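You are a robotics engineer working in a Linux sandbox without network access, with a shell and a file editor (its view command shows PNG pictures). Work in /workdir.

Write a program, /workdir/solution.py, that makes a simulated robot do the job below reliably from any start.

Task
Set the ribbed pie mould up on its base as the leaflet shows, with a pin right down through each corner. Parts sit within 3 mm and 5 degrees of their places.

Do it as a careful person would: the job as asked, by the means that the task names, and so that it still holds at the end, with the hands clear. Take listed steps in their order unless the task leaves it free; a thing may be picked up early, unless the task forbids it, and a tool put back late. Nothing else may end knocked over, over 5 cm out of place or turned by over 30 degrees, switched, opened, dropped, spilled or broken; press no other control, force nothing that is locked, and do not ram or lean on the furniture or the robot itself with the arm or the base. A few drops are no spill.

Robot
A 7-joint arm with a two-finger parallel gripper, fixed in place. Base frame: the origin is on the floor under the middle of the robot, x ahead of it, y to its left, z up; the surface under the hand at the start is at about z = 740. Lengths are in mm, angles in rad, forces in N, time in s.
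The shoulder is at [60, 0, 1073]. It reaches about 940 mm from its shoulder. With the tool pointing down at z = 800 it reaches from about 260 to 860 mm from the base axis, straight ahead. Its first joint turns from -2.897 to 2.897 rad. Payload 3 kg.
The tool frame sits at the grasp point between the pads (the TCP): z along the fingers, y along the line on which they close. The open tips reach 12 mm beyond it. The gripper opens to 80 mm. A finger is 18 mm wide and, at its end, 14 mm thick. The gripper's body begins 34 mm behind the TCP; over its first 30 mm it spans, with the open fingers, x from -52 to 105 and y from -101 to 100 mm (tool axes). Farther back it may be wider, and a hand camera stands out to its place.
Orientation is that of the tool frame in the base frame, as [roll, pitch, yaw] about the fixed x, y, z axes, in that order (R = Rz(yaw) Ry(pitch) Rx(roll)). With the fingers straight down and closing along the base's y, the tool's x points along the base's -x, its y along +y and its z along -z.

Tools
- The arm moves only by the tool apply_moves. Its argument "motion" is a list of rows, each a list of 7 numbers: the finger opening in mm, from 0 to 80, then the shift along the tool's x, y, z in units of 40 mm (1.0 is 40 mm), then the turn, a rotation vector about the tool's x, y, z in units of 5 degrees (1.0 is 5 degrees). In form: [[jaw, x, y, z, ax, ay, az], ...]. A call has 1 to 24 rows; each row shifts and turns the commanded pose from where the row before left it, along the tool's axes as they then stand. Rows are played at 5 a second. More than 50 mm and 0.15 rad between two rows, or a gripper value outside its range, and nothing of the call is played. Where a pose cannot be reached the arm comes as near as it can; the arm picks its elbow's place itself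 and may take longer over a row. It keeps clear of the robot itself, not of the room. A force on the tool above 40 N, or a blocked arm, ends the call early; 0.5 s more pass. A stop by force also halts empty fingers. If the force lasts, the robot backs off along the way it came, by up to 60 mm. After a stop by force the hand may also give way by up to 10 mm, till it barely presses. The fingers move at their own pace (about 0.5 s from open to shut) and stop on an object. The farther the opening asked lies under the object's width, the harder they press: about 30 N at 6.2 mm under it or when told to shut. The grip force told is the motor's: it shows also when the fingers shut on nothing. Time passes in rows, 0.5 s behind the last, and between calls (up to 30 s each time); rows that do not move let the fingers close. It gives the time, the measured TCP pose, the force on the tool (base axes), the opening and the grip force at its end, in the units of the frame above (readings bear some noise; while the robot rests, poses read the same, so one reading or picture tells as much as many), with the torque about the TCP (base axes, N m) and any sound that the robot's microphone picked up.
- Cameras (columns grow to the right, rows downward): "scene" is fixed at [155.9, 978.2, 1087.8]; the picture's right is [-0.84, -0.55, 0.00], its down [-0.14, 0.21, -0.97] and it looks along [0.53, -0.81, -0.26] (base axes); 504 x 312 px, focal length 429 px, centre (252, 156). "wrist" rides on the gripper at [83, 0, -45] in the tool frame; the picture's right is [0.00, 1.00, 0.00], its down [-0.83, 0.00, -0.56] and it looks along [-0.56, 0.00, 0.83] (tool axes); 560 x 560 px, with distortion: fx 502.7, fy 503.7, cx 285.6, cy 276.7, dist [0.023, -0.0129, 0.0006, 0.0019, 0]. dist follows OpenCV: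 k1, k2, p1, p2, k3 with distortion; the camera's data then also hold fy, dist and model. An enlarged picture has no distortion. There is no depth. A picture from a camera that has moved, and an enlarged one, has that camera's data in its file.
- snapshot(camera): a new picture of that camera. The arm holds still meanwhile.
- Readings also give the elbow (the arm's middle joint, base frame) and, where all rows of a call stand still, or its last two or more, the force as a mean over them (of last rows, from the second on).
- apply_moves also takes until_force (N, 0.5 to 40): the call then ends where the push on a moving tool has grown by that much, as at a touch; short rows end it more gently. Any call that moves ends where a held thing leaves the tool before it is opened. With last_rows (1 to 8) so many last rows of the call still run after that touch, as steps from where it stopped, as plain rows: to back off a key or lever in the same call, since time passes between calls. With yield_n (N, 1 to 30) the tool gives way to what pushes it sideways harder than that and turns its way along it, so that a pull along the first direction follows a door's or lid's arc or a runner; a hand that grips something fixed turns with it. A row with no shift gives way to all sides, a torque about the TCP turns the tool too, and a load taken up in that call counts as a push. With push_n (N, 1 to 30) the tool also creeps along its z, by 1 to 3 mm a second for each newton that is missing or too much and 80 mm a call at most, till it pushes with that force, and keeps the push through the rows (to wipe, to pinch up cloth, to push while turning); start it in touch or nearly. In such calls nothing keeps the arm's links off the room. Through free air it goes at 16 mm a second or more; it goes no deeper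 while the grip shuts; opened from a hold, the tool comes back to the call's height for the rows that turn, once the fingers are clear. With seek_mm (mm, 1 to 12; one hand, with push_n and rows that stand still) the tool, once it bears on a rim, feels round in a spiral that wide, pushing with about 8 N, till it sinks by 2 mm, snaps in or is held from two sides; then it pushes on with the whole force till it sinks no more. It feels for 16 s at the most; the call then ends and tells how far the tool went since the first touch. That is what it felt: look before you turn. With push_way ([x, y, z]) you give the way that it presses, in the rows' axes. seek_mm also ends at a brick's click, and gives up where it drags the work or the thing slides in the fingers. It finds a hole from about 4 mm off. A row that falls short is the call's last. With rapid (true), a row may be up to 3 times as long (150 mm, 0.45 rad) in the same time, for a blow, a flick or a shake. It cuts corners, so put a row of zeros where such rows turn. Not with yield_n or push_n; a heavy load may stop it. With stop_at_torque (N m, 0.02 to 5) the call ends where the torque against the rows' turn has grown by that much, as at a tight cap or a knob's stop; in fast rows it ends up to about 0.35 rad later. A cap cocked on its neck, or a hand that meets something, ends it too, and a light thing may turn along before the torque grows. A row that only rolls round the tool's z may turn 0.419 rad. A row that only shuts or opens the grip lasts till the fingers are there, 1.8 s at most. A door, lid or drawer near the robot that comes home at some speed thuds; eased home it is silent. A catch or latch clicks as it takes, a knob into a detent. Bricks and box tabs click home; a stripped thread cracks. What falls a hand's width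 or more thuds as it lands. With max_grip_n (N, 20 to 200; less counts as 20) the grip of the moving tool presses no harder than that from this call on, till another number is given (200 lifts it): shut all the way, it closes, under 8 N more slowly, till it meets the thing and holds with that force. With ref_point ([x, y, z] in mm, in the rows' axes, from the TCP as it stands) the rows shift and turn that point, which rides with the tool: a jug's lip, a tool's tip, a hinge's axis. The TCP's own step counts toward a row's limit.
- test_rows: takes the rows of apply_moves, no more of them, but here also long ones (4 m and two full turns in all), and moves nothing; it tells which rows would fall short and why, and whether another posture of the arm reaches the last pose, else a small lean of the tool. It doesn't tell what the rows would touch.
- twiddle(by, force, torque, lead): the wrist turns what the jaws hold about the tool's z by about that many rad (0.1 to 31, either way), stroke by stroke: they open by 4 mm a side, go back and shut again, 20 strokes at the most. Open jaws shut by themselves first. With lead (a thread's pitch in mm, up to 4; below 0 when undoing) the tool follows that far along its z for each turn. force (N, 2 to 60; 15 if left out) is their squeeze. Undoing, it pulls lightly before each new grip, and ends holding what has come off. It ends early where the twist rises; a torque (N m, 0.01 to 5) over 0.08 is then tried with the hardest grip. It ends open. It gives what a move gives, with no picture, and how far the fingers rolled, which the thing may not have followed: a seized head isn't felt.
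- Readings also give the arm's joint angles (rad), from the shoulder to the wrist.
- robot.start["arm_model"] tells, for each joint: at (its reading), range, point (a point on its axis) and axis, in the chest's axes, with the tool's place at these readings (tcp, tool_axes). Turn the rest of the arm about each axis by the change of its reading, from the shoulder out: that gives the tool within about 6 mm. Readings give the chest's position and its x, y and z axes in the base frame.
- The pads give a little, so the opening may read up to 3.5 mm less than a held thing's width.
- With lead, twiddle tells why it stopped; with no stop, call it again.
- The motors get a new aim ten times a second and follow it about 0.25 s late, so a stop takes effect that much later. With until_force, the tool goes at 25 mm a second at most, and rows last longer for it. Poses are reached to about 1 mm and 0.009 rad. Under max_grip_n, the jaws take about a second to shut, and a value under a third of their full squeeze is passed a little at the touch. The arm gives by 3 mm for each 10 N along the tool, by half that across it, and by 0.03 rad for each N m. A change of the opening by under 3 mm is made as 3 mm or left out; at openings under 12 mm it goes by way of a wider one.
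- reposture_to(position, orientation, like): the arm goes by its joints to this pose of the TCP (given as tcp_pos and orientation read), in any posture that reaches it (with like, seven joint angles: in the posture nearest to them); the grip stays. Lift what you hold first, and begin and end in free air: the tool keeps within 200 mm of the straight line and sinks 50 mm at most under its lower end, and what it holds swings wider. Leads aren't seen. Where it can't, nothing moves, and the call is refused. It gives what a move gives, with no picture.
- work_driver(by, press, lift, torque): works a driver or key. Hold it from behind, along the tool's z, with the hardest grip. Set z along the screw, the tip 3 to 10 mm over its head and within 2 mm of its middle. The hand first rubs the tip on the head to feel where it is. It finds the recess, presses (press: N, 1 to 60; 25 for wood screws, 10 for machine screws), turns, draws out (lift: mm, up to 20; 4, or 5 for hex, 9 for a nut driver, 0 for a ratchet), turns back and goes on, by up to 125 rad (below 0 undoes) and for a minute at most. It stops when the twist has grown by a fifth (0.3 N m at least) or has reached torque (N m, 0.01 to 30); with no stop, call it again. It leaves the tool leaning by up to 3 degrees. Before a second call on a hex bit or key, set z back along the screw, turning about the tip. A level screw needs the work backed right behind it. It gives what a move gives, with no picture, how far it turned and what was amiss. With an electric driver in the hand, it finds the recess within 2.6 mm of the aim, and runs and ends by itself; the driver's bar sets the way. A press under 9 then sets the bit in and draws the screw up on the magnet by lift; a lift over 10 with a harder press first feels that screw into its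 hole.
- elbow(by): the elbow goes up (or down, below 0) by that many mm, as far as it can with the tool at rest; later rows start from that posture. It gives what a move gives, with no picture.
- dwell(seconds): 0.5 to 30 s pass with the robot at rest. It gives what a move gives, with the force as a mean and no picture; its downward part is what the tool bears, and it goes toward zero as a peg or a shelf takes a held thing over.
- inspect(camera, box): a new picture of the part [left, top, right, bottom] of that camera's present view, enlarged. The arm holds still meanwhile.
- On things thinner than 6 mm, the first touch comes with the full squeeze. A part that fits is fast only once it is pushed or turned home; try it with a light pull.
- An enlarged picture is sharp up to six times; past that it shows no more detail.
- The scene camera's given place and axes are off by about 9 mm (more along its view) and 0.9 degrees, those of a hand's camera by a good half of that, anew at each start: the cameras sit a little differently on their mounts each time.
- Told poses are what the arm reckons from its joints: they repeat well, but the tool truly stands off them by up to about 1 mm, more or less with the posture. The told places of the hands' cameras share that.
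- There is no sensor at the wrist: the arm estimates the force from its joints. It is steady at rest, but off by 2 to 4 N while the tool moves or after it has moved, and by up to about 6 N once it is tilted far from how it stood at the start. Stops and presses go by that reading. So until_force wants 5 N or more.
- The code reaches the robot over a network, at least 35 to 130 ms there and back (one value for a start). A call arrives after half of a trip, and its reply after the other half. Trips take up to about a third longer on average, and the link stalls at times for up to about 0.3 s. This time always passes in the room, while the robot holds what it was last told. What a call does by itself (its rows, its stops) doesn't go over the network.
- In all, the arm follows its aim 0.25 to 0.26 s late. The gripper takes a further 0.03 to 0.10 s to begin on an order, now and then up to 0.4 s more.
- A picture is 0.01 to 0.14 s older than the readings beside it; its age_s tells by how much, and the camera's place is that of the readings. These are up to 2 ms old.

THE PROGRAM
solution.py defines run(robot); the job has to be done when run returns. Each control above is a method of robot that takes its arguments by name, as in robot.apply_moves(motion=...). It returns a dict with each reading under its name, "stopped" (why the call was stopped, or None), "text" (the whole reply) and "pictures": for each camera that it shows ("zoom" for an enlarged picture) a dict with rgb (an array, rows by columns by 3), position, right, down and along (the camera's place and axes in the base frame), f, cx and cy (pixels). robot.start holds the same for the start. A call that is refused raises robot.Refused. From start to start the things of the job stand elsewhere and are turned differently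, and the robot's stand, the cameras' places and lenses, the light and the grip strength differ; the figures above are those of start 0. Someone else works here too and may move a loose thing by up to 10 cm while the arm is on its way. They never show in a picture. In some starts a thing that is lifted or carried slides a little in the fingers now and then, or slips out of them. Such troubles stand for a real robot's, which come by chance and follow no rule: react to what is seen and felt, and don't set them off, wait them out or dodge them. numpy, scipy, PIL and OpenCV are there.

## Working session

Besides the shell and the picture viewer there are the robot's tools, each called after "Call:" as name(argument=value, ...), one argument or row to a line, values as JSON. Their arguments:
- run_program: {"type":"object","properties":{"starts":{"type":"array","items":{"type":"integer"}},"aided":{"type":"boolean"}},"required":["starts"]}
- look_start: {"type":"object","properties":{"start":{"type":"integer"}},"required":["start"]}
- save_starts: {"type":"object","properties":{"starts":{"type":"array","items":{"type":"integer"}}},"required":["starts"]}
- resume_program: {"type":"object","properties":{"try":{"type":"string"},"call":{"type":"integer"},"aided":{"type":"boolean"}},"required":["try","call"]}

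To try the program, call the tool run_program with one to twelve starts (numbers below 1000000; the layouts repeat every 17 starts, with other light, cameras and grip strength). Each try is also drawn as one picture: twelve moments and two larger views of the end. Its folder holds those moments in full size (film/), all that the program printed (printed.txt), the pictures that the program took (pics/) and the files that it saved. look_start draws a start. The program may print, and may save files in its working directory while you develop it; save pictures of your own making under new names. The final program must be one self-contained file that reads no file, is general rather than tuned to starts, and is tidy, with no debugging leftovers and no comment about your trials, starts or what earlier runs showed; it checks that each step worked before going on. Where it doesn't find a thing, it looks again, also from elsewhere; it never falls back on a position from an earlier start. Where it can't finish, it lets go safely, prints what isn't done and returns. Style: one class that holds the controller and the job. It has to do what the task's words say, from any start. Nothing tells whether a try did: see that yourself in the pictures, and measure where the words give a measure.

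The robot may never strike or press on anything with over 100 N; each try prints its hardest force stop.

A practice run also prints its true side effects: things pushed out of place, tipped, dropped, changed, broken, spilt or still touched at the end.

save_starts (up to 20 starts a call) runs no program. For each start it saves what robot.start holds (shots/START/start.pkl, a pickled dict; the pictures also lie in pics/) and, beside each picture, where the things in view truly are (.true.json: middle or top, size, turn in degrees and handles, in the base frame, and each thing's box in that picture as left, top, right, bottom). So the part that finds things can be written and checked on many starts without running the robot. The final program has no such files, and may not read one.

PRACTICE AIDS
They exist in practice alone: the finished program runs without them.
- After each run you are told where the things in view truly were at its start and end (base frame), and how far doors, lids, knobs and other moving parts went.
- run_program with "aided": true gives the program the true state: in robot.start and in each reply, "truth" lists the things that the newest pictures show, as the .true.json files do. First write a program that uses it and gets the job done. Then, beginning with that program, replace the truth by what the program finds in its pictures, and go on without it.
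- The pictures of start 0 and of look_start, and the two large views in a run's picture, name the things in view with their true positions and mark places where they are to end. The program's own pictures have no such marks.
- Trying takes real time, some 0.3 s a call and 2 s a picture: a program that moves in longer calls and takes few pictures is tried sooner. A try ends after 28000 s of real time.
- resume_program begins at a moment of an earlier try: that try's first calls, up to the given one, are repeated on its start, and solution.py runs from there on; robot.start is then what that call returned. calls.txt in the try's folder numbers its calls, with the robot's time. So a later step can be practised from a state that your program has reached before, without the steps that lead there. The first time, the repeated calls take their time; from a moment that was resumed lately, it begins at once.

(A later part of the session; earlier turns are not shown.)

```bash
cd /workdir && sed -n 1,420p dev/p5_job.py
```

```text
# ---------------------------------------------------------------- the job

ORDER = (END, SIDE, PIN)
GRASP_MARGIN, RELEASE_MARGIN = 20.0, 12.0
MOST_SETBACKS, MOST_STEPS = 12, 60


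class MouldJob:
    """The controller and the job.  A step that goes wrong raises RuntimeError; the job then looks anew and goes on."""

    def __init__(self, robot):
        self.robot = robot
        self.note(robot.start)
        self.jaw = 80.0
        self.mount = np.eye(4)
        self.camera = inv(self.tool) @ camera_pose(robot.start["pictures"]["wrist"])
        self.base = self.leaflet = self.holder = self.held = self.warmth = self.last_seen = None
        self.table = TABLE_Z
        self.loose, self.fallen, self.homes = [], [], []
        # A slot's place is where its part belongs, its pose where that was seen (None while empty), on the base.
        self.slots = [Record(kind=kind, place=upright(at, yaw), pose=None) for kind, at, yaw in (
            [(END, (x, 0, GROOVE_FLOOR), np.pi / 2) for x in (-CORNER_X, CORNER_X)]
            + [(SIDE, (0, y, GROOVE_FLOOR), 0) for y in (-CORNER_Y, CORNER_Y)]
            + [(PIN, (x, y, GROOVE_FLOOR + PIN_LENGTH), 0) for x in (-CORNER_X, CORNER_X) for y in (-CORNER_Y, CORNER_Y)])]

    # ------------------------------------------------------------ what is known

    def fitted(self):
        return [slot for slot in self.slots if slot.pose is not None]

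    def empty(self, kind):
        return [slot for slot in self.slots if slot.kind is kind and slot.pose is None]

    def at_hand(self, kind):
        return [part for part in self.loose if part.kind is kind]

    def unseen(self):
        """The kinds of which a part is not accounted for."""
        return [kind for kind in ORDER if sum(part.kind is kind for part in self.loose + self.fallen) < len(self.empty(kind))]

    def forget(self, part):
        self.last_seen = middle_of(part)
        self.loose, self.fallen = ([other for other in parts if other is not part] for parts in (self.loose, self.fallen))

    def around(self, but=None):
        """All that is known to stand or lie about, besides the mould."""
        return [thing for thing in self.loose + self.fallen + [self.holder, self.leaflet] if thing and thing is not but]

    def things(self, but=None):
        return self.around(but) + [Record(kind=slot.kind, pose=self.base @ slot.pose) for slot in self.fitted() if slot is not but]

    def obstacles(self, but=None):
        return cloud(self.things(but) + ([] if self.base is None else [Record(kind=BASE, pose=self.base)]))

    def load(self):
        return [Record(kind=self.held.kind, pose=self.tool @ self.held.pose)] if self.held else []

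    def off_base(self, point):
        """How far the point is outside the base, seen from above."""
        return length(np.maximum(np.abs(apply(inv(self.base), point)[:2]) - BASE_HALF, 0))

    def far_out(self, point):
        """A cost that grows as the point leaves the part of the table on which the things stood."""
        marks = [T[:2, 3] for T in self.homes + [thing.pose for thing in (self.holder, self.leaflet) if thing]]
        corners = apply(self.base, [(x, y, 0) for x in both_ways(BASE_HALF[:1]) for y in both_ways(BASE_HALF[1:])])[:, :2]
        hull = cv2.convexHull(np.float32(marks + list(corners)))
        return (max(0, -cv2.pointPolygonTest(hull, (float(point[0]), float(point[1])), True)) / 40) ** 2

    # ------------------------------------------------------------ moving

    def note(self, reply):
        self.tool = pose(reply["tcp_pos"], Rotation.from_euler("xyz", reply["orientation"]).as_rotvec())
        self.opening, self.joints = reply["opening"], np.array(reply["joint angles"])

    def play(self, poses, **options):
        """Takes the tool through these poses; tells whether something stopped it."""
        steps = [inv(a) @ b for a, b in zip([self.tool] + poses, poses)]
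        rows = [[self.jaw] + np.r_[step[:3, 3] / 40, turn_of(step) / (5 * DEG)].tolist() for step in steps]
        for first in range(0, len(rows), 24):
            reply = self.robot.apply_moves(motion=rows[first:first + 24], **options)
            self.note(reply)
            if self.held and self.opening < 1.0:
                name, self.held, self.last_seen = self.held.kind.name, None, np.r_[self.tool[:2, 3], self.table]
                raise RuntimeError(f"the {name} slipped out of the fingers")
            if reply["stopped"]:
                return True
        return False

    def glide(self, goal, step=25.0, **options):
        return self.play(straight(self.tool, goal, step), **options)

    def rise(self, by, step=25.0, **options):
        return self.glide(shifted(self.tool, by * EZ), step, **options)

    def jaws(self, opening):
        self.jaw = opening
        self.play([self.tool] * 3)

    def travel(self, goal):
        """Goes to goal by the lowest path that keeps the hand and its load off everything; tells whether it got there."""
        points = self.obstacles()

        def room(T):
            free = gap(T, HAND_BOXES + finger_boxes(max(self.jaw, self.opening)), points)
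            return min(free, gap(T @ self.held.pose, self.held.kind.boxes, points)) if self.held else free

        wanted = min(20, room(self.tool) - 2, room(goal) - 2)
        best, best_margin = None, -np.inf
        for rise, pull in sorted(product((0, 40, 90, 160), (0, 60, 130, 220)), key=sum):
            poses = arched(self.tool, goal, rise, pull)
            margin = min(min(room(T) - wanted, spare_reach(T) - min(0, spare_reach(self.tool))) for T in poses)
            if margin > best_margin:
                best, best_margin = poses, margin
            if margin >= 0:
                break
        if self.play(best):
            raise RuntimeError("the hand was stopped on its way")
        if 2.5 < length(self.tool[:3, 3] - goal[:3, 3]) < 30:
            self.glide(goal)
        return length(self.tool[:3, 3] - goal[:3, 3]) < 5

    def reach(self, goal):
        if not self.travel(goal):
            raise RuntimeError("the arm did not get where it was sent")

    def straighten(self):
        """Brings the elbow back over the arm's plane, before its drift winds a joint up.  For an empty hand, high up."""
        like = self.joints.copy()
        like[[0, 2, 4]] = azimuth(self.tool[:3, 3]), 0, 0
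        if abs(self.joints[2]) > 0.35 and not self.held:
            with suppress(self.robot.Refused):
                self.note(self.robot.reposture_to(position=self.tool[:3, 3].tolist(), like=like.tolist(),
                                                  orientation=Rotation.from_matrix(self.tool[:3, :3]).as_euler("xyz").tolist()))

    def settle(self, goal, points, tolerance=0.35, shake=2.0):
        """Corrects the pose until these points of the tool frame are where goal puts them.

        The joints stick, so each correction comes down from a little aside.
        """
        for _ in range(6):
            error = apply(self.tool, points) - apply(goal, points)
            if length(error * (1, 1, 0.4)).max() < tolerance:
                return
            aside = shifted(goal, (shake, shake, 4)) @ upright((0, 0, 0), 0.01 * shake)
            self.play(straight(self.tool, aside, 25) + [shifted(goal, 3 * EZ), goal])

    def touch_down(self, goal):
        """Comes down to where goal should touch, and eases off; tells whether the touch was at about that height."""
        touched = (self.glide(shifted(goal, 8 * EZ), 10, until_force=10)
                   or self.glide(shifted(goal, -10 * EZ), 1.2, until_force=6))
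        self.rise(1.0)
        return touched and self.tool[2, 3] < goal[2, 3] + 4

    # ------------------------------------------------------------ looking

    def look(self):
        return view_of(self.robot.snapshot(camera="wrist")["pictures"]["wrist"], self.mount, self.camera, self.opening)

    def look_from(self, T):
        if self.travel(T):
            self.straighten()
        return self.look()

    def aimed(self, point, distance, heading, pitch):
        """The tool pose from which the camera looks at the point."""
        T = hand((0, 0, 0), heading, pitch * DEG)
        return shifted(T, point - apply(T @ self.camera, distance * EZ))

    def look_at(self, point, distance, headings, pitches):
        """Takes a picture of the point from the first of these directions that is open."""
        self.jaw = self.jaw if self.held else 80.0
        points = self.obstacles()
        poses = [self.aimed(point, distance + more, heading, pitch)
                 for more in (0, 40, 90) for heading in headings for pitch in pitches]
        return self.look_from(min(poses, key=lambda T: strain(T, self.jaw, points, 30)))

    def look_down_at(self, point):
        return self.look_at(point, 340, [azimuth(point)], (14, 7, 0, -7))

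    def look_across(self, T, height, distance, pitches):
        """Takes a picture of an oblong thing from one of its long sides."""
        middle = T[:3, 3] + height * EZ
        headings = sorted((yaw_of(T) + turn for turn in (np.pi / 2, -np.pi / 2)),
                          key=lambda heading: abs(wrap(heading - azimuth(middle))))
        return self.look_at(middle, distance, headings, pitches)

    def sweep(self, middle, stagger=0.0):
        """Yields pictures from high up, on a near and a far arc about this azimuth."""
        self.jaw = 80.0
        near = [(turn, 400, 12) for turn in (52, 18, -18, -52)]
        far = [(turn, 650, 5) for turn in (-44, -22, 0, 22, 44)]
        for turn, radius, pitch in near + far:
            heading = middle + (turn + stagger) * DEG
            yield self.look_from(hand(SHOULDER + radius * level(heading), heading, pitch * DEG))

    def find_base(self):
        """Seeks the empty base until a picture shows all of it."""
        start = azimuth(self.tool[:3, 3])
        for view in chain([self.look()], *(self.sweep(start + turn * DEG) for turn in (-20, 40, -80))):
            for patch in base_patches(view)[:2]:
                for _ in range(3):
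                    if not 250 < length((patch.pose[:3, 3] - SHOULDER)[:2]) < 950:
                        break
                    close = self.look_at(patch.pose[:3, 3], 410, [azimuth(patch.pose[:3, 3])], (8, 0))
                    base = whole_base(close, self.table)
                    if base is not None:
                        self.warmth = table_colour(close)[0]
                        return base
                    patch = (base_patches(close) or [patch])[0]
        raise RuntimeError("the base was not found")

    def calibrate(self):
        """Finds how the camera sits on the hand, from pictures that show the base in different places."""
        base = self.find_base()
        views, seats = [], []
        for self.jaw, turn, pitch, distance, aside in (
                (60, 0, 0, 410, 90), (30, -70, 8, 390, 0), (60, 0, 26, 350, -80),
                (30, 0, 12, 380, 90), (60, 70, 8, 390, -80), (30, 130, 22, 380, 0)):
            heading = azimuth(base[:3, 3]) + turn * DEG
            views.append(self.look_from(self.aimed(base[:3, 3] + aside * level(heading + np.pi / 2), distance, heading, pitch)))
            seats.append(inv(self.tool) @ views[-1].told)
        seat = pose(np.mean(seats, 0)[:3, 3], turn_of(np.mean(seats, 0)))
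        for view in views:
            view.tool = view.told @ inv(seat)
        found = fit_mount(views, base)
        if not found:
            raise RuntimeError("the pictures of the base don't agree")
        self.mount, self.base = found
        self.camera, self.table = seat @ self.mount, self.base[2, 3]

    def note_walls(self, views):
        """Adds the standing walls in these pictures to the loose parts, in place of those thought to be there."""
        screens = [thing for thing in (self.leaflet, self.holder) if thing]
        for kind in (END, SIDE):
            taken = [self.base @ slot.pose for slot in self.fitted() if slot.kind is kind]
            walls = [wall for height in (0, (GROOVE_FLOOR + BASE_TOP) / 2)
                     for wall in walls_in(views, kind, self.table + height, screens)
                     if (self.off_base(wall.pose[:3, 3]) > 0) == (height == 0)
                     and all(length(wall.pose[:2, 3] - T[:2, 3]) > 25 for T in taken)]
            known = [part for part in self.at_hand(kind)
                     if all(length(part.pose[:3, 3] - wall.pose[:3, 3]) > 18 for wall in walls)]
            self.loose = [part for part in self.loose if part.kind is not kind] + (walls + known)[:len(self.empty(kind))]

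    def note_holder(self, views):
        """Takes the holder's place over from these pictures, with its pins; tells whether they show it."""
        holder = holder_in(views, self.warmth, self.table)
        if holder and self.holder:
            if holder.pose[:3, 0] @ self.holder.pose[:3, 0] < 0:
                holder.pose = holder.pose @ HALF_TURN
            self.move_holder(holder.pose)
        elif holder:
            self.holder = holder
            self.loose += [Record(kind=PIN, pose=holder.pose @ pose((x, 0, RING_Z))) for x in HOLDER_HOLES]
        return holder is not None

    def move_holder(self, T):
        change = T @ inv(self.holder.pose)
        for thing in [self.holder] + [pin for pin in self.at_hand(PIN) if self.off_base(pin.pose[:3, 3]) > 0]:
            thing.pose = change @ thing.pose

    def track_holder(self, view):
        """Measures the holder; tells whether it is about where it was."""
        found = fit([view], holder_outline, self.holder.pose, (3, 3, 0.7, 0, 0, 0.02), (5, 2.5, 1.2), orange, self.load())
        if found.support > 0.4:
            self.move_holder(found.pose)
        return found.support > 0.4

    def count_pins(self):
        """Looks which pins stand in the holder."""
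        view = self.look_across(self.holder.pose, 60, 290, (0, -6, 6))
        if not self.note_holder([view]):
            self.survey()
            view = self.look_across(self.holder.pose, 60, 290, (0, -6, 6))
            if not self.note_holder([view]):
                raise RuntimeError("the pin holder was not found")
        self.loose = [part for part in self.loose if part.kind is not PIN or self.off_base(part.pose[:3, 3]) == 0]
        self.loose += pins_in(view, self.holder)

    def note_fallen(self, views):
        """Seeks the parts that are not accounted for among what lies flat in these pictures, and looks closer."""
        for kind in self.unseen():
            guesses = [(fit_lying([view], guess, (6, 3, 1.5, 1), self.things()), guess) for view in views
                       for guess in lying_in(view, kind, self.warmth, self.table, self.things())]
            for rough, part in sorted(guesses, key=lambda pair: -pair[0].support * pair[1].likeness)[:3]:
                if rough.support > 0.3 and kind in self.unseen() and all(
                        length(middle_of(part) - middle_of(other)) > 15 for other in self.fallen):
                    part.pose, spot = rough.pose, middle_of(part)
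                    close = [self.look_at(spot, 270, [azimuth(spot) + turn * DEG], (14, 7, 0, -7)) for turn in (-35, 55)]
                    found = fit_lying(close, part, (8, 4, 2, 1, 0.6), self.things())
                    if found.support > 0.45:
                        part.pose = found.pose
                        self.fallen.append(part)

    def note_all(self, views):
        self.note_holder(views)
        self.note_walls(views)
        self.note_fallen(views)

    def survey(self):
        """Looks the table over for the leaflet, the pin holder and the parts that are still needed."""
        for stagger in (0, 12, -30, 32):
            views = list(self.sweep(azimuth(self.base[:3, 3]), stagger))
            self.leaflet = leaflet_in(views, self.warmth) or self.leaflet
            self.note_all(views)
            if not self.unseen():
                break
        self.homes = self.homes or [part.pose for part in self.loose if part.kind is not PIN]

    def seek(self):
        """Looks for the parts that are not accounted for: where one was last seen, then all over the table."""
        if self.last_seen is not None:
            self.note_all([self.look_down_at(self.last_seen)])
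            if PIN in self.unseen() and self.holder:
                self.count_pins()
        if self.unseen():
            self.survey()
        self.last_seen = None

    def track_base(self, view):
        """Measures the base, roughly with its walls, then by its own edges; tells whether it is about where it was."""
        rough = fit([view], mould_outline(self.fitted()), self.base, (3, 3, 0.7, 0, 0, 0.02), (4, 2.5, 1.5),
                    others=self.around() + self.load(), play=0.4)
        found = fit([view], base_outline, rough.pose, (1.5, 1.5, 0.5, 0, 0, 0.01), (4, 2, 1, 0.5),
                    others=self.things() + self.load(), play=0.1)
        edges = [np.abs(found.points[:, axis]) > BASE_HALF[axis] - 1 for axis in (0, 1)]
        there = rough.support > 0.35 and all(found.hits[edge].sum() >= 0.3 * (edge.sum() - 8) for edge in edges)
        if there:
            self.base = found.pose
        return there

    def refind_base(self):
        """Seeks the base from above, round where it was."""
        old = self.base
        for aside in (0, 80, -80):
            view = self.look_down_at(old[:3, 3] + aside * level(azimuth(old[:3, 3]) + np.pi / 2))
            if self.track_base(view):
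                return
            for patch in base_patches(view):
                yaw = yaw_of(old) + wrap(yaw_of(patch.pose) - yaw_of(old), np.pi)
                rough = upright((*patch.pose[:2, 3], self.table), yaw)
                self.base = fit([view], base_outline, rough, (20, 20, 1, 0, 0, 0.2), (25, 12, 6, 3)).pose
                if self.track_base(view):
                    return
            self.base = old
        raise RuntimeError("the base is no longer where it was")

    def seated(self, slot, view):
        """The pose on the base of the part that the picture shows in this slot, or None."""
        guess = self.base @ slot.place
        if slot.kind is PIN:
            found = best_fit([view], ring_outline, guess, [upright((0, 0, 0), turn * DEG) for turn in range(20, 180, 20)],
                             (2, 1.5, 1.5, 0, 0, 0.15), (4, 2.5, 1.2, 0.6), orange, self.load(), enough=0.5)
            there = found.support > 0.3
        else:
            found = best_fit([view], wall_outline(slot.kind, BASE_TOP), guess, [pose((0, y, 0)) for y in (-1.2, 1.2)],
                             (1, 1, 0.3, 0.005, 0.005, 0.015), (2, 1, 0.5, 0.4), others=self.things(but=slot) + self.load())
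            seen, bright = glint(view, found.pose, slot.kind)
            there = found.support + bright.sum() / (seen.sum() + 1) > 0.95
        return inv(self.base) @ found.pose if there and length(found.pose[:3, 3] - guess[:3, 3]) < 4 else None

    def check(self):
        """Looks whether all that was put in sits in its place, and measures it anew."""
        doubtful = self.fitted()
        for pitches in ((14, 6, 0), (0, -8), (26, 20)):
            view = self.look_across(self.base, 30, 290, pitches)
            if not self.track_base(view):
                self.refind_base()
                continue
            seats = [(slot, self.seated(slot, view)) for slot in doubtful]
            doubtful = [slot for slot, seat in seats
                        if seat is None or abs(wrap(yaw_of(seat) - yaw_of(slot.place), np.pi)) > 4 * DEG]
            for slot, seat in seats:
                slot.pose = slot.pose if seat is None else seat
            if not doubtful:
                return view
        for slot in doubtful:
            slot.pose, self.last_seen = None, self.base[:3, 3]
        raise RuntimeError("not all parts sit where they were put")

    # ------------------------------------------------------------ picking a part up

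    def open_slots(self, kind):
        """The empty slots, each either way round, as places for a part."""
        return [Record(pose=self.base @ slot.place @ turn, cost=0, slot=slot, on_base=slot.place @ turn)
                for slot in self.empty(kind) for turn in (np.eye(4), HALF_TURN)]

    def free_spots(self, kind):
        """Places where a part can stand and wait: where the walls stood, or the holder's empty holes."""
        if kind is PIN:
            spots = [self.holder.pose @ pose((x, 0, RING_Z)) for x in HOLDER_HOLES]
            points = cloud(self.at_hand(PIN) + self.fallen)
        else:
            spots = [T @ pose((0, aside, 0)) for T in self.homes for aside in (0, -50, 50)]
            points = self.obstacles()
        return [Record(pose=T @ turn, cost=self.far_out(T[:3, 3])) for T in spots
                if gap(T, kind.boxes, points) > 15 for turn in (np.eye(4), HALF_TURN)]

    def shows(self, kind, held):
        """Whether the camera sees the far tube of a wall that is held so."""
        mouth = apply(inv(self.camera) @ held, (-kind.span, 0, kind.tube[1]))
        return mouth[2] > 30 and -0.36 < mouth[1] / mouth[2] < 0.2

    def plan_grip(self, parts, places):
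        """Chooses one of these like parts, and a grip with which it can be taken and brought to one of the places."""
        kind, flat = parts[0].kind, lies(parts[0].pose)
        width = kind.width if flat else kind.thickness
        clouds = [(part, self.obstacles(but=part), cloud([part])) for part in parts]
        best, least = None, np.inf
        for grip in flat_grips(kind) if flat else grips(kind):
            if grip.cost < least and (flat or kind is PIN or self.shows(kind, grip.held)):
                for (part, points, own), margin in product(clouds, (GRASP_MARGIN - 2, 9) if flat else (GRASP_MARGIN,)):
                    T = part.pose @ grip.hand
                    total = grip.cost + sum(strain(shifted(T, by * EZ), width + margin, points) for by in (0, 45, 90))
                    total += (GRASP_MARGIN - margin) / 2
                    if total < least and gap(T, HAND_BOXES, own) > 5:
                        total += easiest(places, grip.held, width + RELEASE_MARGIN, points)[0]
                        if total < least:
                            best, least = Record(part=part, grip=grip, width=width, opening=width + margin), total
```

```bash
cd /workdir && sed -n 421,805p dev/p5_job.py
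```

```text
        return best

    def remeasure(self, part):
        """Measures a loose part from close by, and makes sure that it is still there."""
        view = self.look()
        if lies(part.pose):
            found = fit_lying([view], part, (4, 2, 1, 0.5), self.things(but=part))
            there, part.pose = found.support > 0.3, found.pose
        elif part.kind is not PIN:
            found = best_fit([view], wall_outline(part.kind), part.pose, [pose(2.5 * level(k * np.pi / 4)) for k in range(8)],
                             (2, 2, 1.5, 0, 0, 0.02), (1.5, 0.8, 0.5, 0.4), others=self.things(but=part))
            there, part.pose = found.support > 0.3, found.pose
        elif self.off_base(part.pose[:3, 3]) > 0:
            there = self.track_holder(view)
        else:
            on_base = inv(self.base) @ part.pose
            there, part.pose = self.track_base(view), self.base @ on_base
        if not there:
            self.forget(part)
            raise RuntimeError(f"the {part.kind.name} is not where it was")

    def take(self, plan):
        """Grips a part as planned and lifts it."""
        part, grip, flat = plan.part, plan.grip, lies(plan.part.pose)
        self.jaw = plan.opening
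        self.reach(shifted(part.pose @ grip.hand, 90 * EZ))
        self.remeasure(part)
        free = not self.glide(shifted(part.pose @ grip.hand, 30 * EZ), 12, until_force=10)
        if free:
            self.remeasure(part)
            if flat:
                free = self.touch_down(shifted(part.pose @ grip.hand, -EZ))
            else:
                free = not self.glide(part.pose @ grip.hand, 12, until_force=10)
        if not free:
            self.forget(part)
            raise RuntimeError(f"the fingers met something on their way to the {part.kind.name}")
        if not flat:
            self.remeasure(part)
            self.settle(part.pose @ grip.hand, np.zeros((1, 3)), 0.6, 0)
        slack = inv(part.pose @ grip.hand) @ self.tool
        self.jaws(0.0)
        self.forget(part)
        if abs(self.opening - plan.width + 0.5) > 2:
            raise RuntimeError(f"the fingers did not close on the {part.kind.name}")
        taken = shifted(grip.held, -slack[:3, 3] * (1, 0, 1))
        self.held = Record(kind=part.kind, pose=taken, taken=taken, width=plan.width, tries=0, felt=False)
        up = EZ if flat else (self.tool @ self.held.pose)[:3, 2]
        self.glide(shifted(self.tool, 35 * up), 10)
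        self.glide(shifted(self.tool, (70 if part.kind is PIN else 50) * up))

    def pick(self, kind):
        """Looks at the standing parts of this kind once more, and takes the handiest."""
        if not self.at_hand(kind):
            raise RuntimeError(f"no {kind.name} was found that can be taken")
        if kind is PIN:
            self.count_pins()
        else:
            plan = self.plan_grip(self.at_hand(kind), self.open_slots(kind))
            part = plan.part if plan else self.at_hand(kind)[0]
            view = self.look_down_at(part.pose[:3, 3] + 40 * EZ)
            self.forget(part)
            self.note_holder([view])
            self.note_walls([view])
        parts = [part for part in self.at_hand(kind) if self.off_base(part.pose[:3, 3]) < 30] or self.at_hand(kind)
        plan = parts and self.plan_grip(parts, self.open_slots(kind))
        if not plan:
            raise RuntimeError(f"the {kind.name} is {'out of reach' if parts else 'not where it was'}")
        self.take(plan)

    # ------------------------------------------------------------ putting it in

    def measure_held(self):
        """Measures how the part sits in the hand, where it may have slid down or swung; gives the picture."""
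        view, held = self.look(), self.held
        if held.kind is PIN:
            # A slide looks much like a lean.  Unless the pin's reach has been felt, a clear one counts as a slide.
            guess = view.tool @ held.taken
            slid = best_fit([view], point_outline, guess, [pose((0, 0, -by)) for by in range(4, 22, 4)],
                            (0, 1, 8, 0.02, 0, 0), (3, 2, 1.2, 0.8), orange)
            if not held.felt and slid.support > 0.6 and (inv(guess) @ slid.pose)[2, 3] < -3.5:
                guess = slid.pose
            found = best_fit([view], point_outline, guess, [pose(turn=(0, lean * DEG, 0)) for lean in both_ways(range(3, 30, 3))],
                             (0.5, 0.7, 0.7, 0.02, 0.03, 0), (2.5, 1.8, 1.2, 0.8), orange, enough=0.62)
        else:
            changes = [inv(held.pose) @ pose(turn=(0, swing * DEG, 0)) @ held.pose @ pose((0, 0, -by))
                       for swing in range(-15, 16, 3) for by in range(0, 22, 3)]
            found = best_fit([view], wall_outline(held.kind), view.tool @ held.pose, changes + [pose(EY), pose(-EY)],
                             (1.5, 0.7, 1.5, 0.01, 0.02, 0.006), (1.5, 0.7, 0.4, 0.25), enough=0.55)
        if found.support > 0.4:
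            held.pose = inv(view.tool) @ found.pose
        return view

    def easiest(self, places):
        strain, place = easiest(places, self.held.pose, self.held.width + RELEASE_MARGIN, self.obstacles())
        if strain == np.inf:
            raise RuntimeError(f"there is no room to put the {self.held.kind.name} down")
        return place

    def holding_at(self, place, above, aside=0.0):
        """The tool pose that has the held part above this place on the base, and aside of it, outward."""
        outward = unit(place[:3, 3] * (1, 1, 0))
        return self.base @ shifted(place, above * EZ + aside * outward) @ inv(self.held.pose)

    def hover(self, above, aside=0.0):
        """Brings the held part over a slot; gives the slot and the part's place on the base."""
        for _ in range(3):
            place = self.easiest(self.open_slots(self.held.kind))
            self.reach(self.holding_at(place.on_base, above, aside))
            if self.track_base(self.measure_held()):
                return place.slot, place.on_base
            self.refind_base()
        raise RuntimeError("the base can't be made out")

    def height_over(self, place):
        return (inv(self.base) @ self.tool @ self.held.pose)[2, 3] - place[2, 3]

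    def release(self):
        width, self.held = self.held.width, None
        self.jaws(min(80.0, width + RELEASE_MARGIN))
        self.rise(30, 10)
        self.rise(50)

    def put_wall(self):
        """Stands the held wall in the groove.  A side comes in from outside, between the tubes of the ends."""
        kind = self.held.kind
        aside = 14.0 if kind is SIDE else 0.0
        slot, place = self.hover(80, aside)
        place = shifted(place, 0.25 * unit(place[:3, 3] * (1, 1, 0)))
        if kind is SIDE:
            tubes = np.concatenate([apply(end.pose, [(-END.span, 0, 20), (END.span, 0, 20)]) for end in self.slots[:2]])
            place[0, 3] = tubes[tubes[:, 1] * place[1, 3] > 0, 0].mean()
        clear = BASE_TOP - GROOVE_FLOOR + 3
        for _ in range(3):
            if self.glide(self.holding_at(place, clear + 4, aside), 12, until_force=10):
                self.rise(8, 4)
                self.measure_held()
                continue
            self.track_base(self.measure_held())
            self.settle(self.holding_at(place, clear, aside), apply(self.held.pose, [(-kind.span, 0, 0), (kind.span, 0, 0)]))
            if not aside or not self.glide(self.holding_at(place, clear), 2, until_force=8):
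                self.rise(-self.height_over(place) - 5, 1, until_force=6)
                if 3 <= self.height_over(place) < clear:
                    self.play([self.tool] * 3, push_n=8, seek_mm=2)
            if self.height_over(place) < 3:
                slot.pose = place
                self.rise(1.0)
                return self.release()
            self.rise(clear + 1 - self.height_over(place), 4)
        self.glide(self.holding_at(place, self.height_over(place), aside), 4)
        raise RuntimeError(f"the {kind.name} did not go into the groove")

    def put_pin(self):
        """Pushes the held pin down through a corner."""
        slot, place = self.hover(WALL_TOP + 40)
        for _ in range(3):
            self.glide(self.holding_at(place, WALL_TOP + 13), 12, until_force=10)
            view = self.measure_held()
            self.track_base(view)
            corner = self.base @ pose((*place[:2, 3], GROOVE_FLOOR + WALL_TOP))
            mouth = fit([view], mouth_outline, corner, (1.5, 1.5, 0.3, 0, 0, 0), (2.5, 1.2, 0.6, 0.3), others=self.load())
            if mouth.support > 0.35:
                place[:2, 3] = apply(inv(self.base), mouth.pose[:3, 3])[:2]
            self.settle(self.holding_at(place, WALL_TOP + 5), apply(self.held.pose, [(0, 0, -PIN_LENGTH)]), 0.4)
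            if not self.rise(7 - self.height_over(place), 3, until_force=10):
                self.rise(-self.height_over(place) - 7, 1, until_force=7)
            height = self.height_over(place)
            if height < 8:
                slot.pose = place
                self.rise(1.0)
                return self.release()
            if height > WALL_TOP - 8:
                # Where the point met the top of the corner tells how far down the pin really reaches.
                slide = (inv(self.held.taken) @ self.held.pose)[2, 3] + WALL_TOP - 1 - height
                self.held.taken, self.held.felt = self.held.taken @ pose((0, 0, slide)), True
            self.rise(max(WALL_TOP + 8 - height, 10), 8)
        raise RuntimeError("the pin did not go down through the corner")

    def put_in(self):
        self.held.tries += 1
        if self.held.kind is PIN:
            self.put_pin()
        else:
            self.put_wall()
        self.check()

    # ------------------------------------------------------------ putting things right

    def set_aside(self):
        """Puts the held part down where it can wait."""
        kind, flat = self.held.kind, lies(self.tool @ self.held.pose)
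        place = self.easiest(self.ramps(kind) if flat else self.free_spots(kind))
        for aside in (0, 2, -2):
            self.reach(shifted(place.pose @ inv(self.held.pose), (45 if kind is PIN and not flat else 85) * EZ))
            view = self.look() if flat else self.measure_held()
            if kind is PIN and not flat:
                change = inv(self.holder.pose) @ place.pose
                self.track_holder(view)
                place.pose = self.holder.pose @ change
            if down := self.touch_down(place.pose @ pose((aside, 0, 0)) @ inv(self.held.pose)):
                break
        self.release()
        self.last_seen = place.pose[:3, 3]
        if down:
            (self.fallen if flat else self.loose).append(Record(kind=kind, pose=place.pose))

    def take_out(self, near):
        """Takes one of the parts that came last out of the mould again, the nearest to this point."""
        kind = self.fitted()[-1].kind
        slot = min((slot for slot in self.fitted() if slot.kind is kind),
                   key=lambda slot: length(apply(self.base, slot.place[:3, 3]) - near))
        part, slot.pose = Record(kind=kind, pose=self.base @ slot.pose), None
        self.loose.append(part)
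        plan = self.plan_grip([part], self.free_spots(kind))
        if not plan:
            raise RuntimeError(f"the {kind.name} can't be taken out")
        self.take(plan)
        self.set_aside()

    def ramps(self, kind, but=None):
        """Places where a part can lie with its foot toward an edge of the base, to be swung up about that edge."""
        points, places = cloud(self.things(but)), []
        for side, along, run in product(range(4), (0, 25, -25), (8,) if kind is PIN else (28, 60)):
            angle = yaw_of(self.base) + side * np.pi / 2
            out = level(angle)
            edge = self.base[:3, 3] + BASE_HALF[side % 2] * out + along * np.cross(EZ, out)
            at_edge, start = (lying(kind, edge + (kind.foot + by) * out + kind.rest * EZ, angle + np.pi / 2) for by in (0, run))
            place = Record(pose=start, out=out, run=run, cost=abs(along) / 50 + self.far_out(edge + (run + 85) * out))
            if kind is not PIN:
                place.upright = upright(edge + FOOT_HALF * out, angle + np.pi / 2)
                way = [(WALL_TOP + run + 8, 0), (WALL_TOP, 0), (45, 40), (7, 56)]
                pushes = [[on_tips(edge + (r + FINGER_HALF) * out + z * EZ, heading, 0) for r, z in way]
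                          for heading in (angle, angle + np.pi)]
                cost, place.push = min(((sum(strain(T, 0, points) for T in poses), poses[0]) for poses in pushes),
                                       key=lambda option: option[0])
                place.cost += cost + min(strain(place.upright @ grip.hand, kind.thickness + GRASP_MARGIN, points)
                                         for grip in grips(kind) if grip.cost < 1)
            if place.cost < np.inf and min(gap(T, kind.boxes, points) for T in (at_edge, start)) > 8:
                places.append(place)
        return places

    def swing_up(self, place, across, up):
        """Pushes a lying part against the base's edge and swings it upright: the tool goes so far across and up."""
        if not self.glide(shifted(self.tool, -(place.run + 20) * place.out), 2, until_force=8):
            raise RuntimeError("the base's edge was not met")
        start, lift = self.tool, 0.4 * up
        self.play([start] * 4 + straight(start, shifted(start, lift * EZ), 1.6), push_n=8,
                  push_way=(-place.out @ start[:3, :3]).tolist())
        lean, heading = lean_and_heading(start)
        top = start[:3, 3] - across * place.out + up * EZ
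        first, rest = np.arcsin(lift / up), (self.tool[:3, 3] - top) @ place.out
        poses = [shifted(pose(turn=lean * np.cos(angle) / np.cos(first)) @ hand((0, 0, 0), heading),
                         top + rest * np.cos(angle) / np.cos(first) * place.out - up * (1 - np.sin(angle)) * EZ)
                 for angle in np.linspace(first, np.pi / 2, 21)[1:]]
        if self.play(poses, until_force=20):
            raise RuntimeError("the part jammed on its way up")

    def stand_up(self, plan):
        """Takes a fallen part to the base's edge and stands it up there.  A pin then goes straight to its corner."""
        kind = plan.part.kind
        self.take(plan)
        place = self.easiest(self.ramps(kind))
        self.reach(shifted(place.pose @ inv(self.held.pose), 85 * EZ))
        self.touch_down(place.pose @ inv(self.held.pose))
        self.last_seen = place.pose[:3, 3]
        if kind is PIN:
            ring = self.held.pose[:3, 3]
            turned = inv(hand((0, 0, 0), lean_and_heading(self.tool)[1])) @ upright((0, 0, 0), yaw_of(place.pose))
            self.swing_up(place, PIN_LENGTH - SHAFT_R, PIN_LENGTH)
            self.held.pose = shifted(turned, ring)
            self.glide(shifted(self.tool, 20 * (place.out + EZ)), 10)
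            self.rise(85)
            view = self.look()
            found = best_fit([view], point_outline, view.tool @ self.held.pose,
                             [pose(turn=(0, tilt * DEG, 0)) for tilt in both_ways((5, 10, 15))],
                             (1, 1.5, 1.5, 0.1, 0.1, 0.02), (4, 2, 1.2, 0.6), orange)
            self.held.pose = self.held.taken = inv(view.tool) @ found.pose
        else:
            self.release()
            self.jaws(0.0)
            self.reach(shifted(place.push, 60 * EZ))
            if not self.touch_down(place.push):
                raise RuntimeError(f"the fingers did not get behind the {kind.name}")
            self.swing_up(place, WALL_TOP - FOOT_HALF - 1, 56)
            self.glide(shifted(self.tool, 8 * place.out), 4)
            self.rise(60)
            self.loose.append(Record(kind=kind, pose=place.upright))

    def plan_drag(self, part):
        """A pose with the fingertips on a fallen part, and a way to draw it to where it has more room; or None."""
        points, spot = self.obstacles(but=part), middle_of(part) + 2 * EZ
        tall = cloud(self.things(but=part))

        def room(by):
            return min(140, length((points - spot - by)[:, :2]).min())

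        least = min(gap(part.pose, part.kind.boxes, tall) - 1, 5)
        ways = [far * level(turn * DEG) for turn in range(0, 360, 30) for far in (50, 100)]
        ways = [by for by in ways if room(by) > room(0) + 20 and all(
            gap(shifted(part.pose, s * by), part.kind.boxes, points if self.off_base(spot) > 15 else tall) > least
            for s in (0.25, 0.5, 0.75, 1))]
        poses = [on_tips(spot, turn * DEG, pitch) for turn in range(0, 360, 30) for pitch in FLAT_PITCHES]
        poses = [(strain(T, 0, tall) + strain(shifted(T, 60 * EZ), 0, tall), T) for T in poses]
        options = [(cost + strain(shifted(T, by), 0, tall) + self.far_out(spot + by) - room(by) / 10, T, by)
                   for cost, T in poses if cost < np.inf for by in ways]
        cost, T, by = min(options, key=lambda option: option[0], default=(np.inf, None, None))
        return Record(part=part, hand=T, by=by) if cost < np.inf else None

    def drag(self, plan):
        self.jaws(0.0)
        self.reach(shifted(plan.hand, 90 * EZ))
        self.forget(plan.part)
        if self.touch_down(plan.hand):
            self.play([self.tool] * 3 + straight(self.tool, shifted(self.tool, plan.by), 5), push_n=6,
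                      push_way=(-self.tool[2, :3]).tolist())
            self.last_seen = self.last_seen + plan.by
        self.rise(90)

    def rescue(self, part):
        """Does what can be done about a fallen part; tells whether there was something."""
        if part.kind is PIN and (self.empty(END) or self.empty(SIDE)) and self.off_base(middle_of(part)) > 30:
            return False
        plan = self.plan_grip([part], self.ramps(part.kind, but=part))
        if plan:
            self.stand_up(plan)
        elif plan := self.plan_drag(part):
            self.drag(plan)
        elif self.fitted() and self.off_base(middle_of(part)) < 60:
            self.take_out(middle_of(part))
        else:
            return False
        return True

    def regroup(self):
        """After a setback: lifts the hand clear and looks the mould over."""
        if self.tool[2, 3] < self.table + 150:
            if not self.held:
                self.jaws(min(80.0, self.opening + RELEASE_MARGIN))
            self.rise(self.table + 150 - self.tool[2, 3], 12)
        if self.base is not None:
            view = self.check()
            if PIN in self.unseen():
                seats = [self.seated(slot, view) for slot in self.empty(PIN)]
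                self.loose += [Record(kind=PIN, pose=self.base @ seat) for seat in seats if seat is not None]

    # ------------------------------------------------------------ the whole

    def advance(self):
        """Takes the next step toward the finished mould."""
        if self.base is None:
            self.calibrate()
        kind = next(kind for kind in ORDER if self.empty(kind))
        blocked = any(slot.kind.rank > kind.rank for slot in self.fitted())
        if self.held:
            if self.held.kind is kind and self.held.tries < 2 and not blocked and not lies(self.tool @ self.held.pose):
                return self.put_in()
            return self.set_aside()
        if self.unseen() and (self.last_seen is not None or not self.at_hand(kind)):
            self.seek()
        if blocked:
            self.take_out(apply(self.base, self.empty(kind)[0].place[:3, 3]))
        elif not any(self.rescue(part) for part in self.fallen):
            self.pick(kind)

    def run(self):
        setbacks, troubled = 0, False
        for _ in range(MOST_STEPS):
            try:
                if troubled:
                    troubled = False
                    self.regroup()
                if setbacks >= MOST_SETBACKS and self.held:
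                    self.set_aside()
                if setbacks >= MOST_SETBACKS or len(self.fitted()) == len(self.slots):
                    break
                self.advance()
            except (RuntimeError, self.robot.Refused) as trouble:
                print(f"Setback: {trouble}.")
                setbacks, troubled = setbacks + 1, True
        left = [f"{len(self.empty(kind))} {kind.name}(s)" for kind in ORDER if self.empty(kind)]
        print(f"Not done: {', '.join(left)} not in place." if left else "The mould is set up.")


def run(robot):
    MouldJob(robot).run()
```

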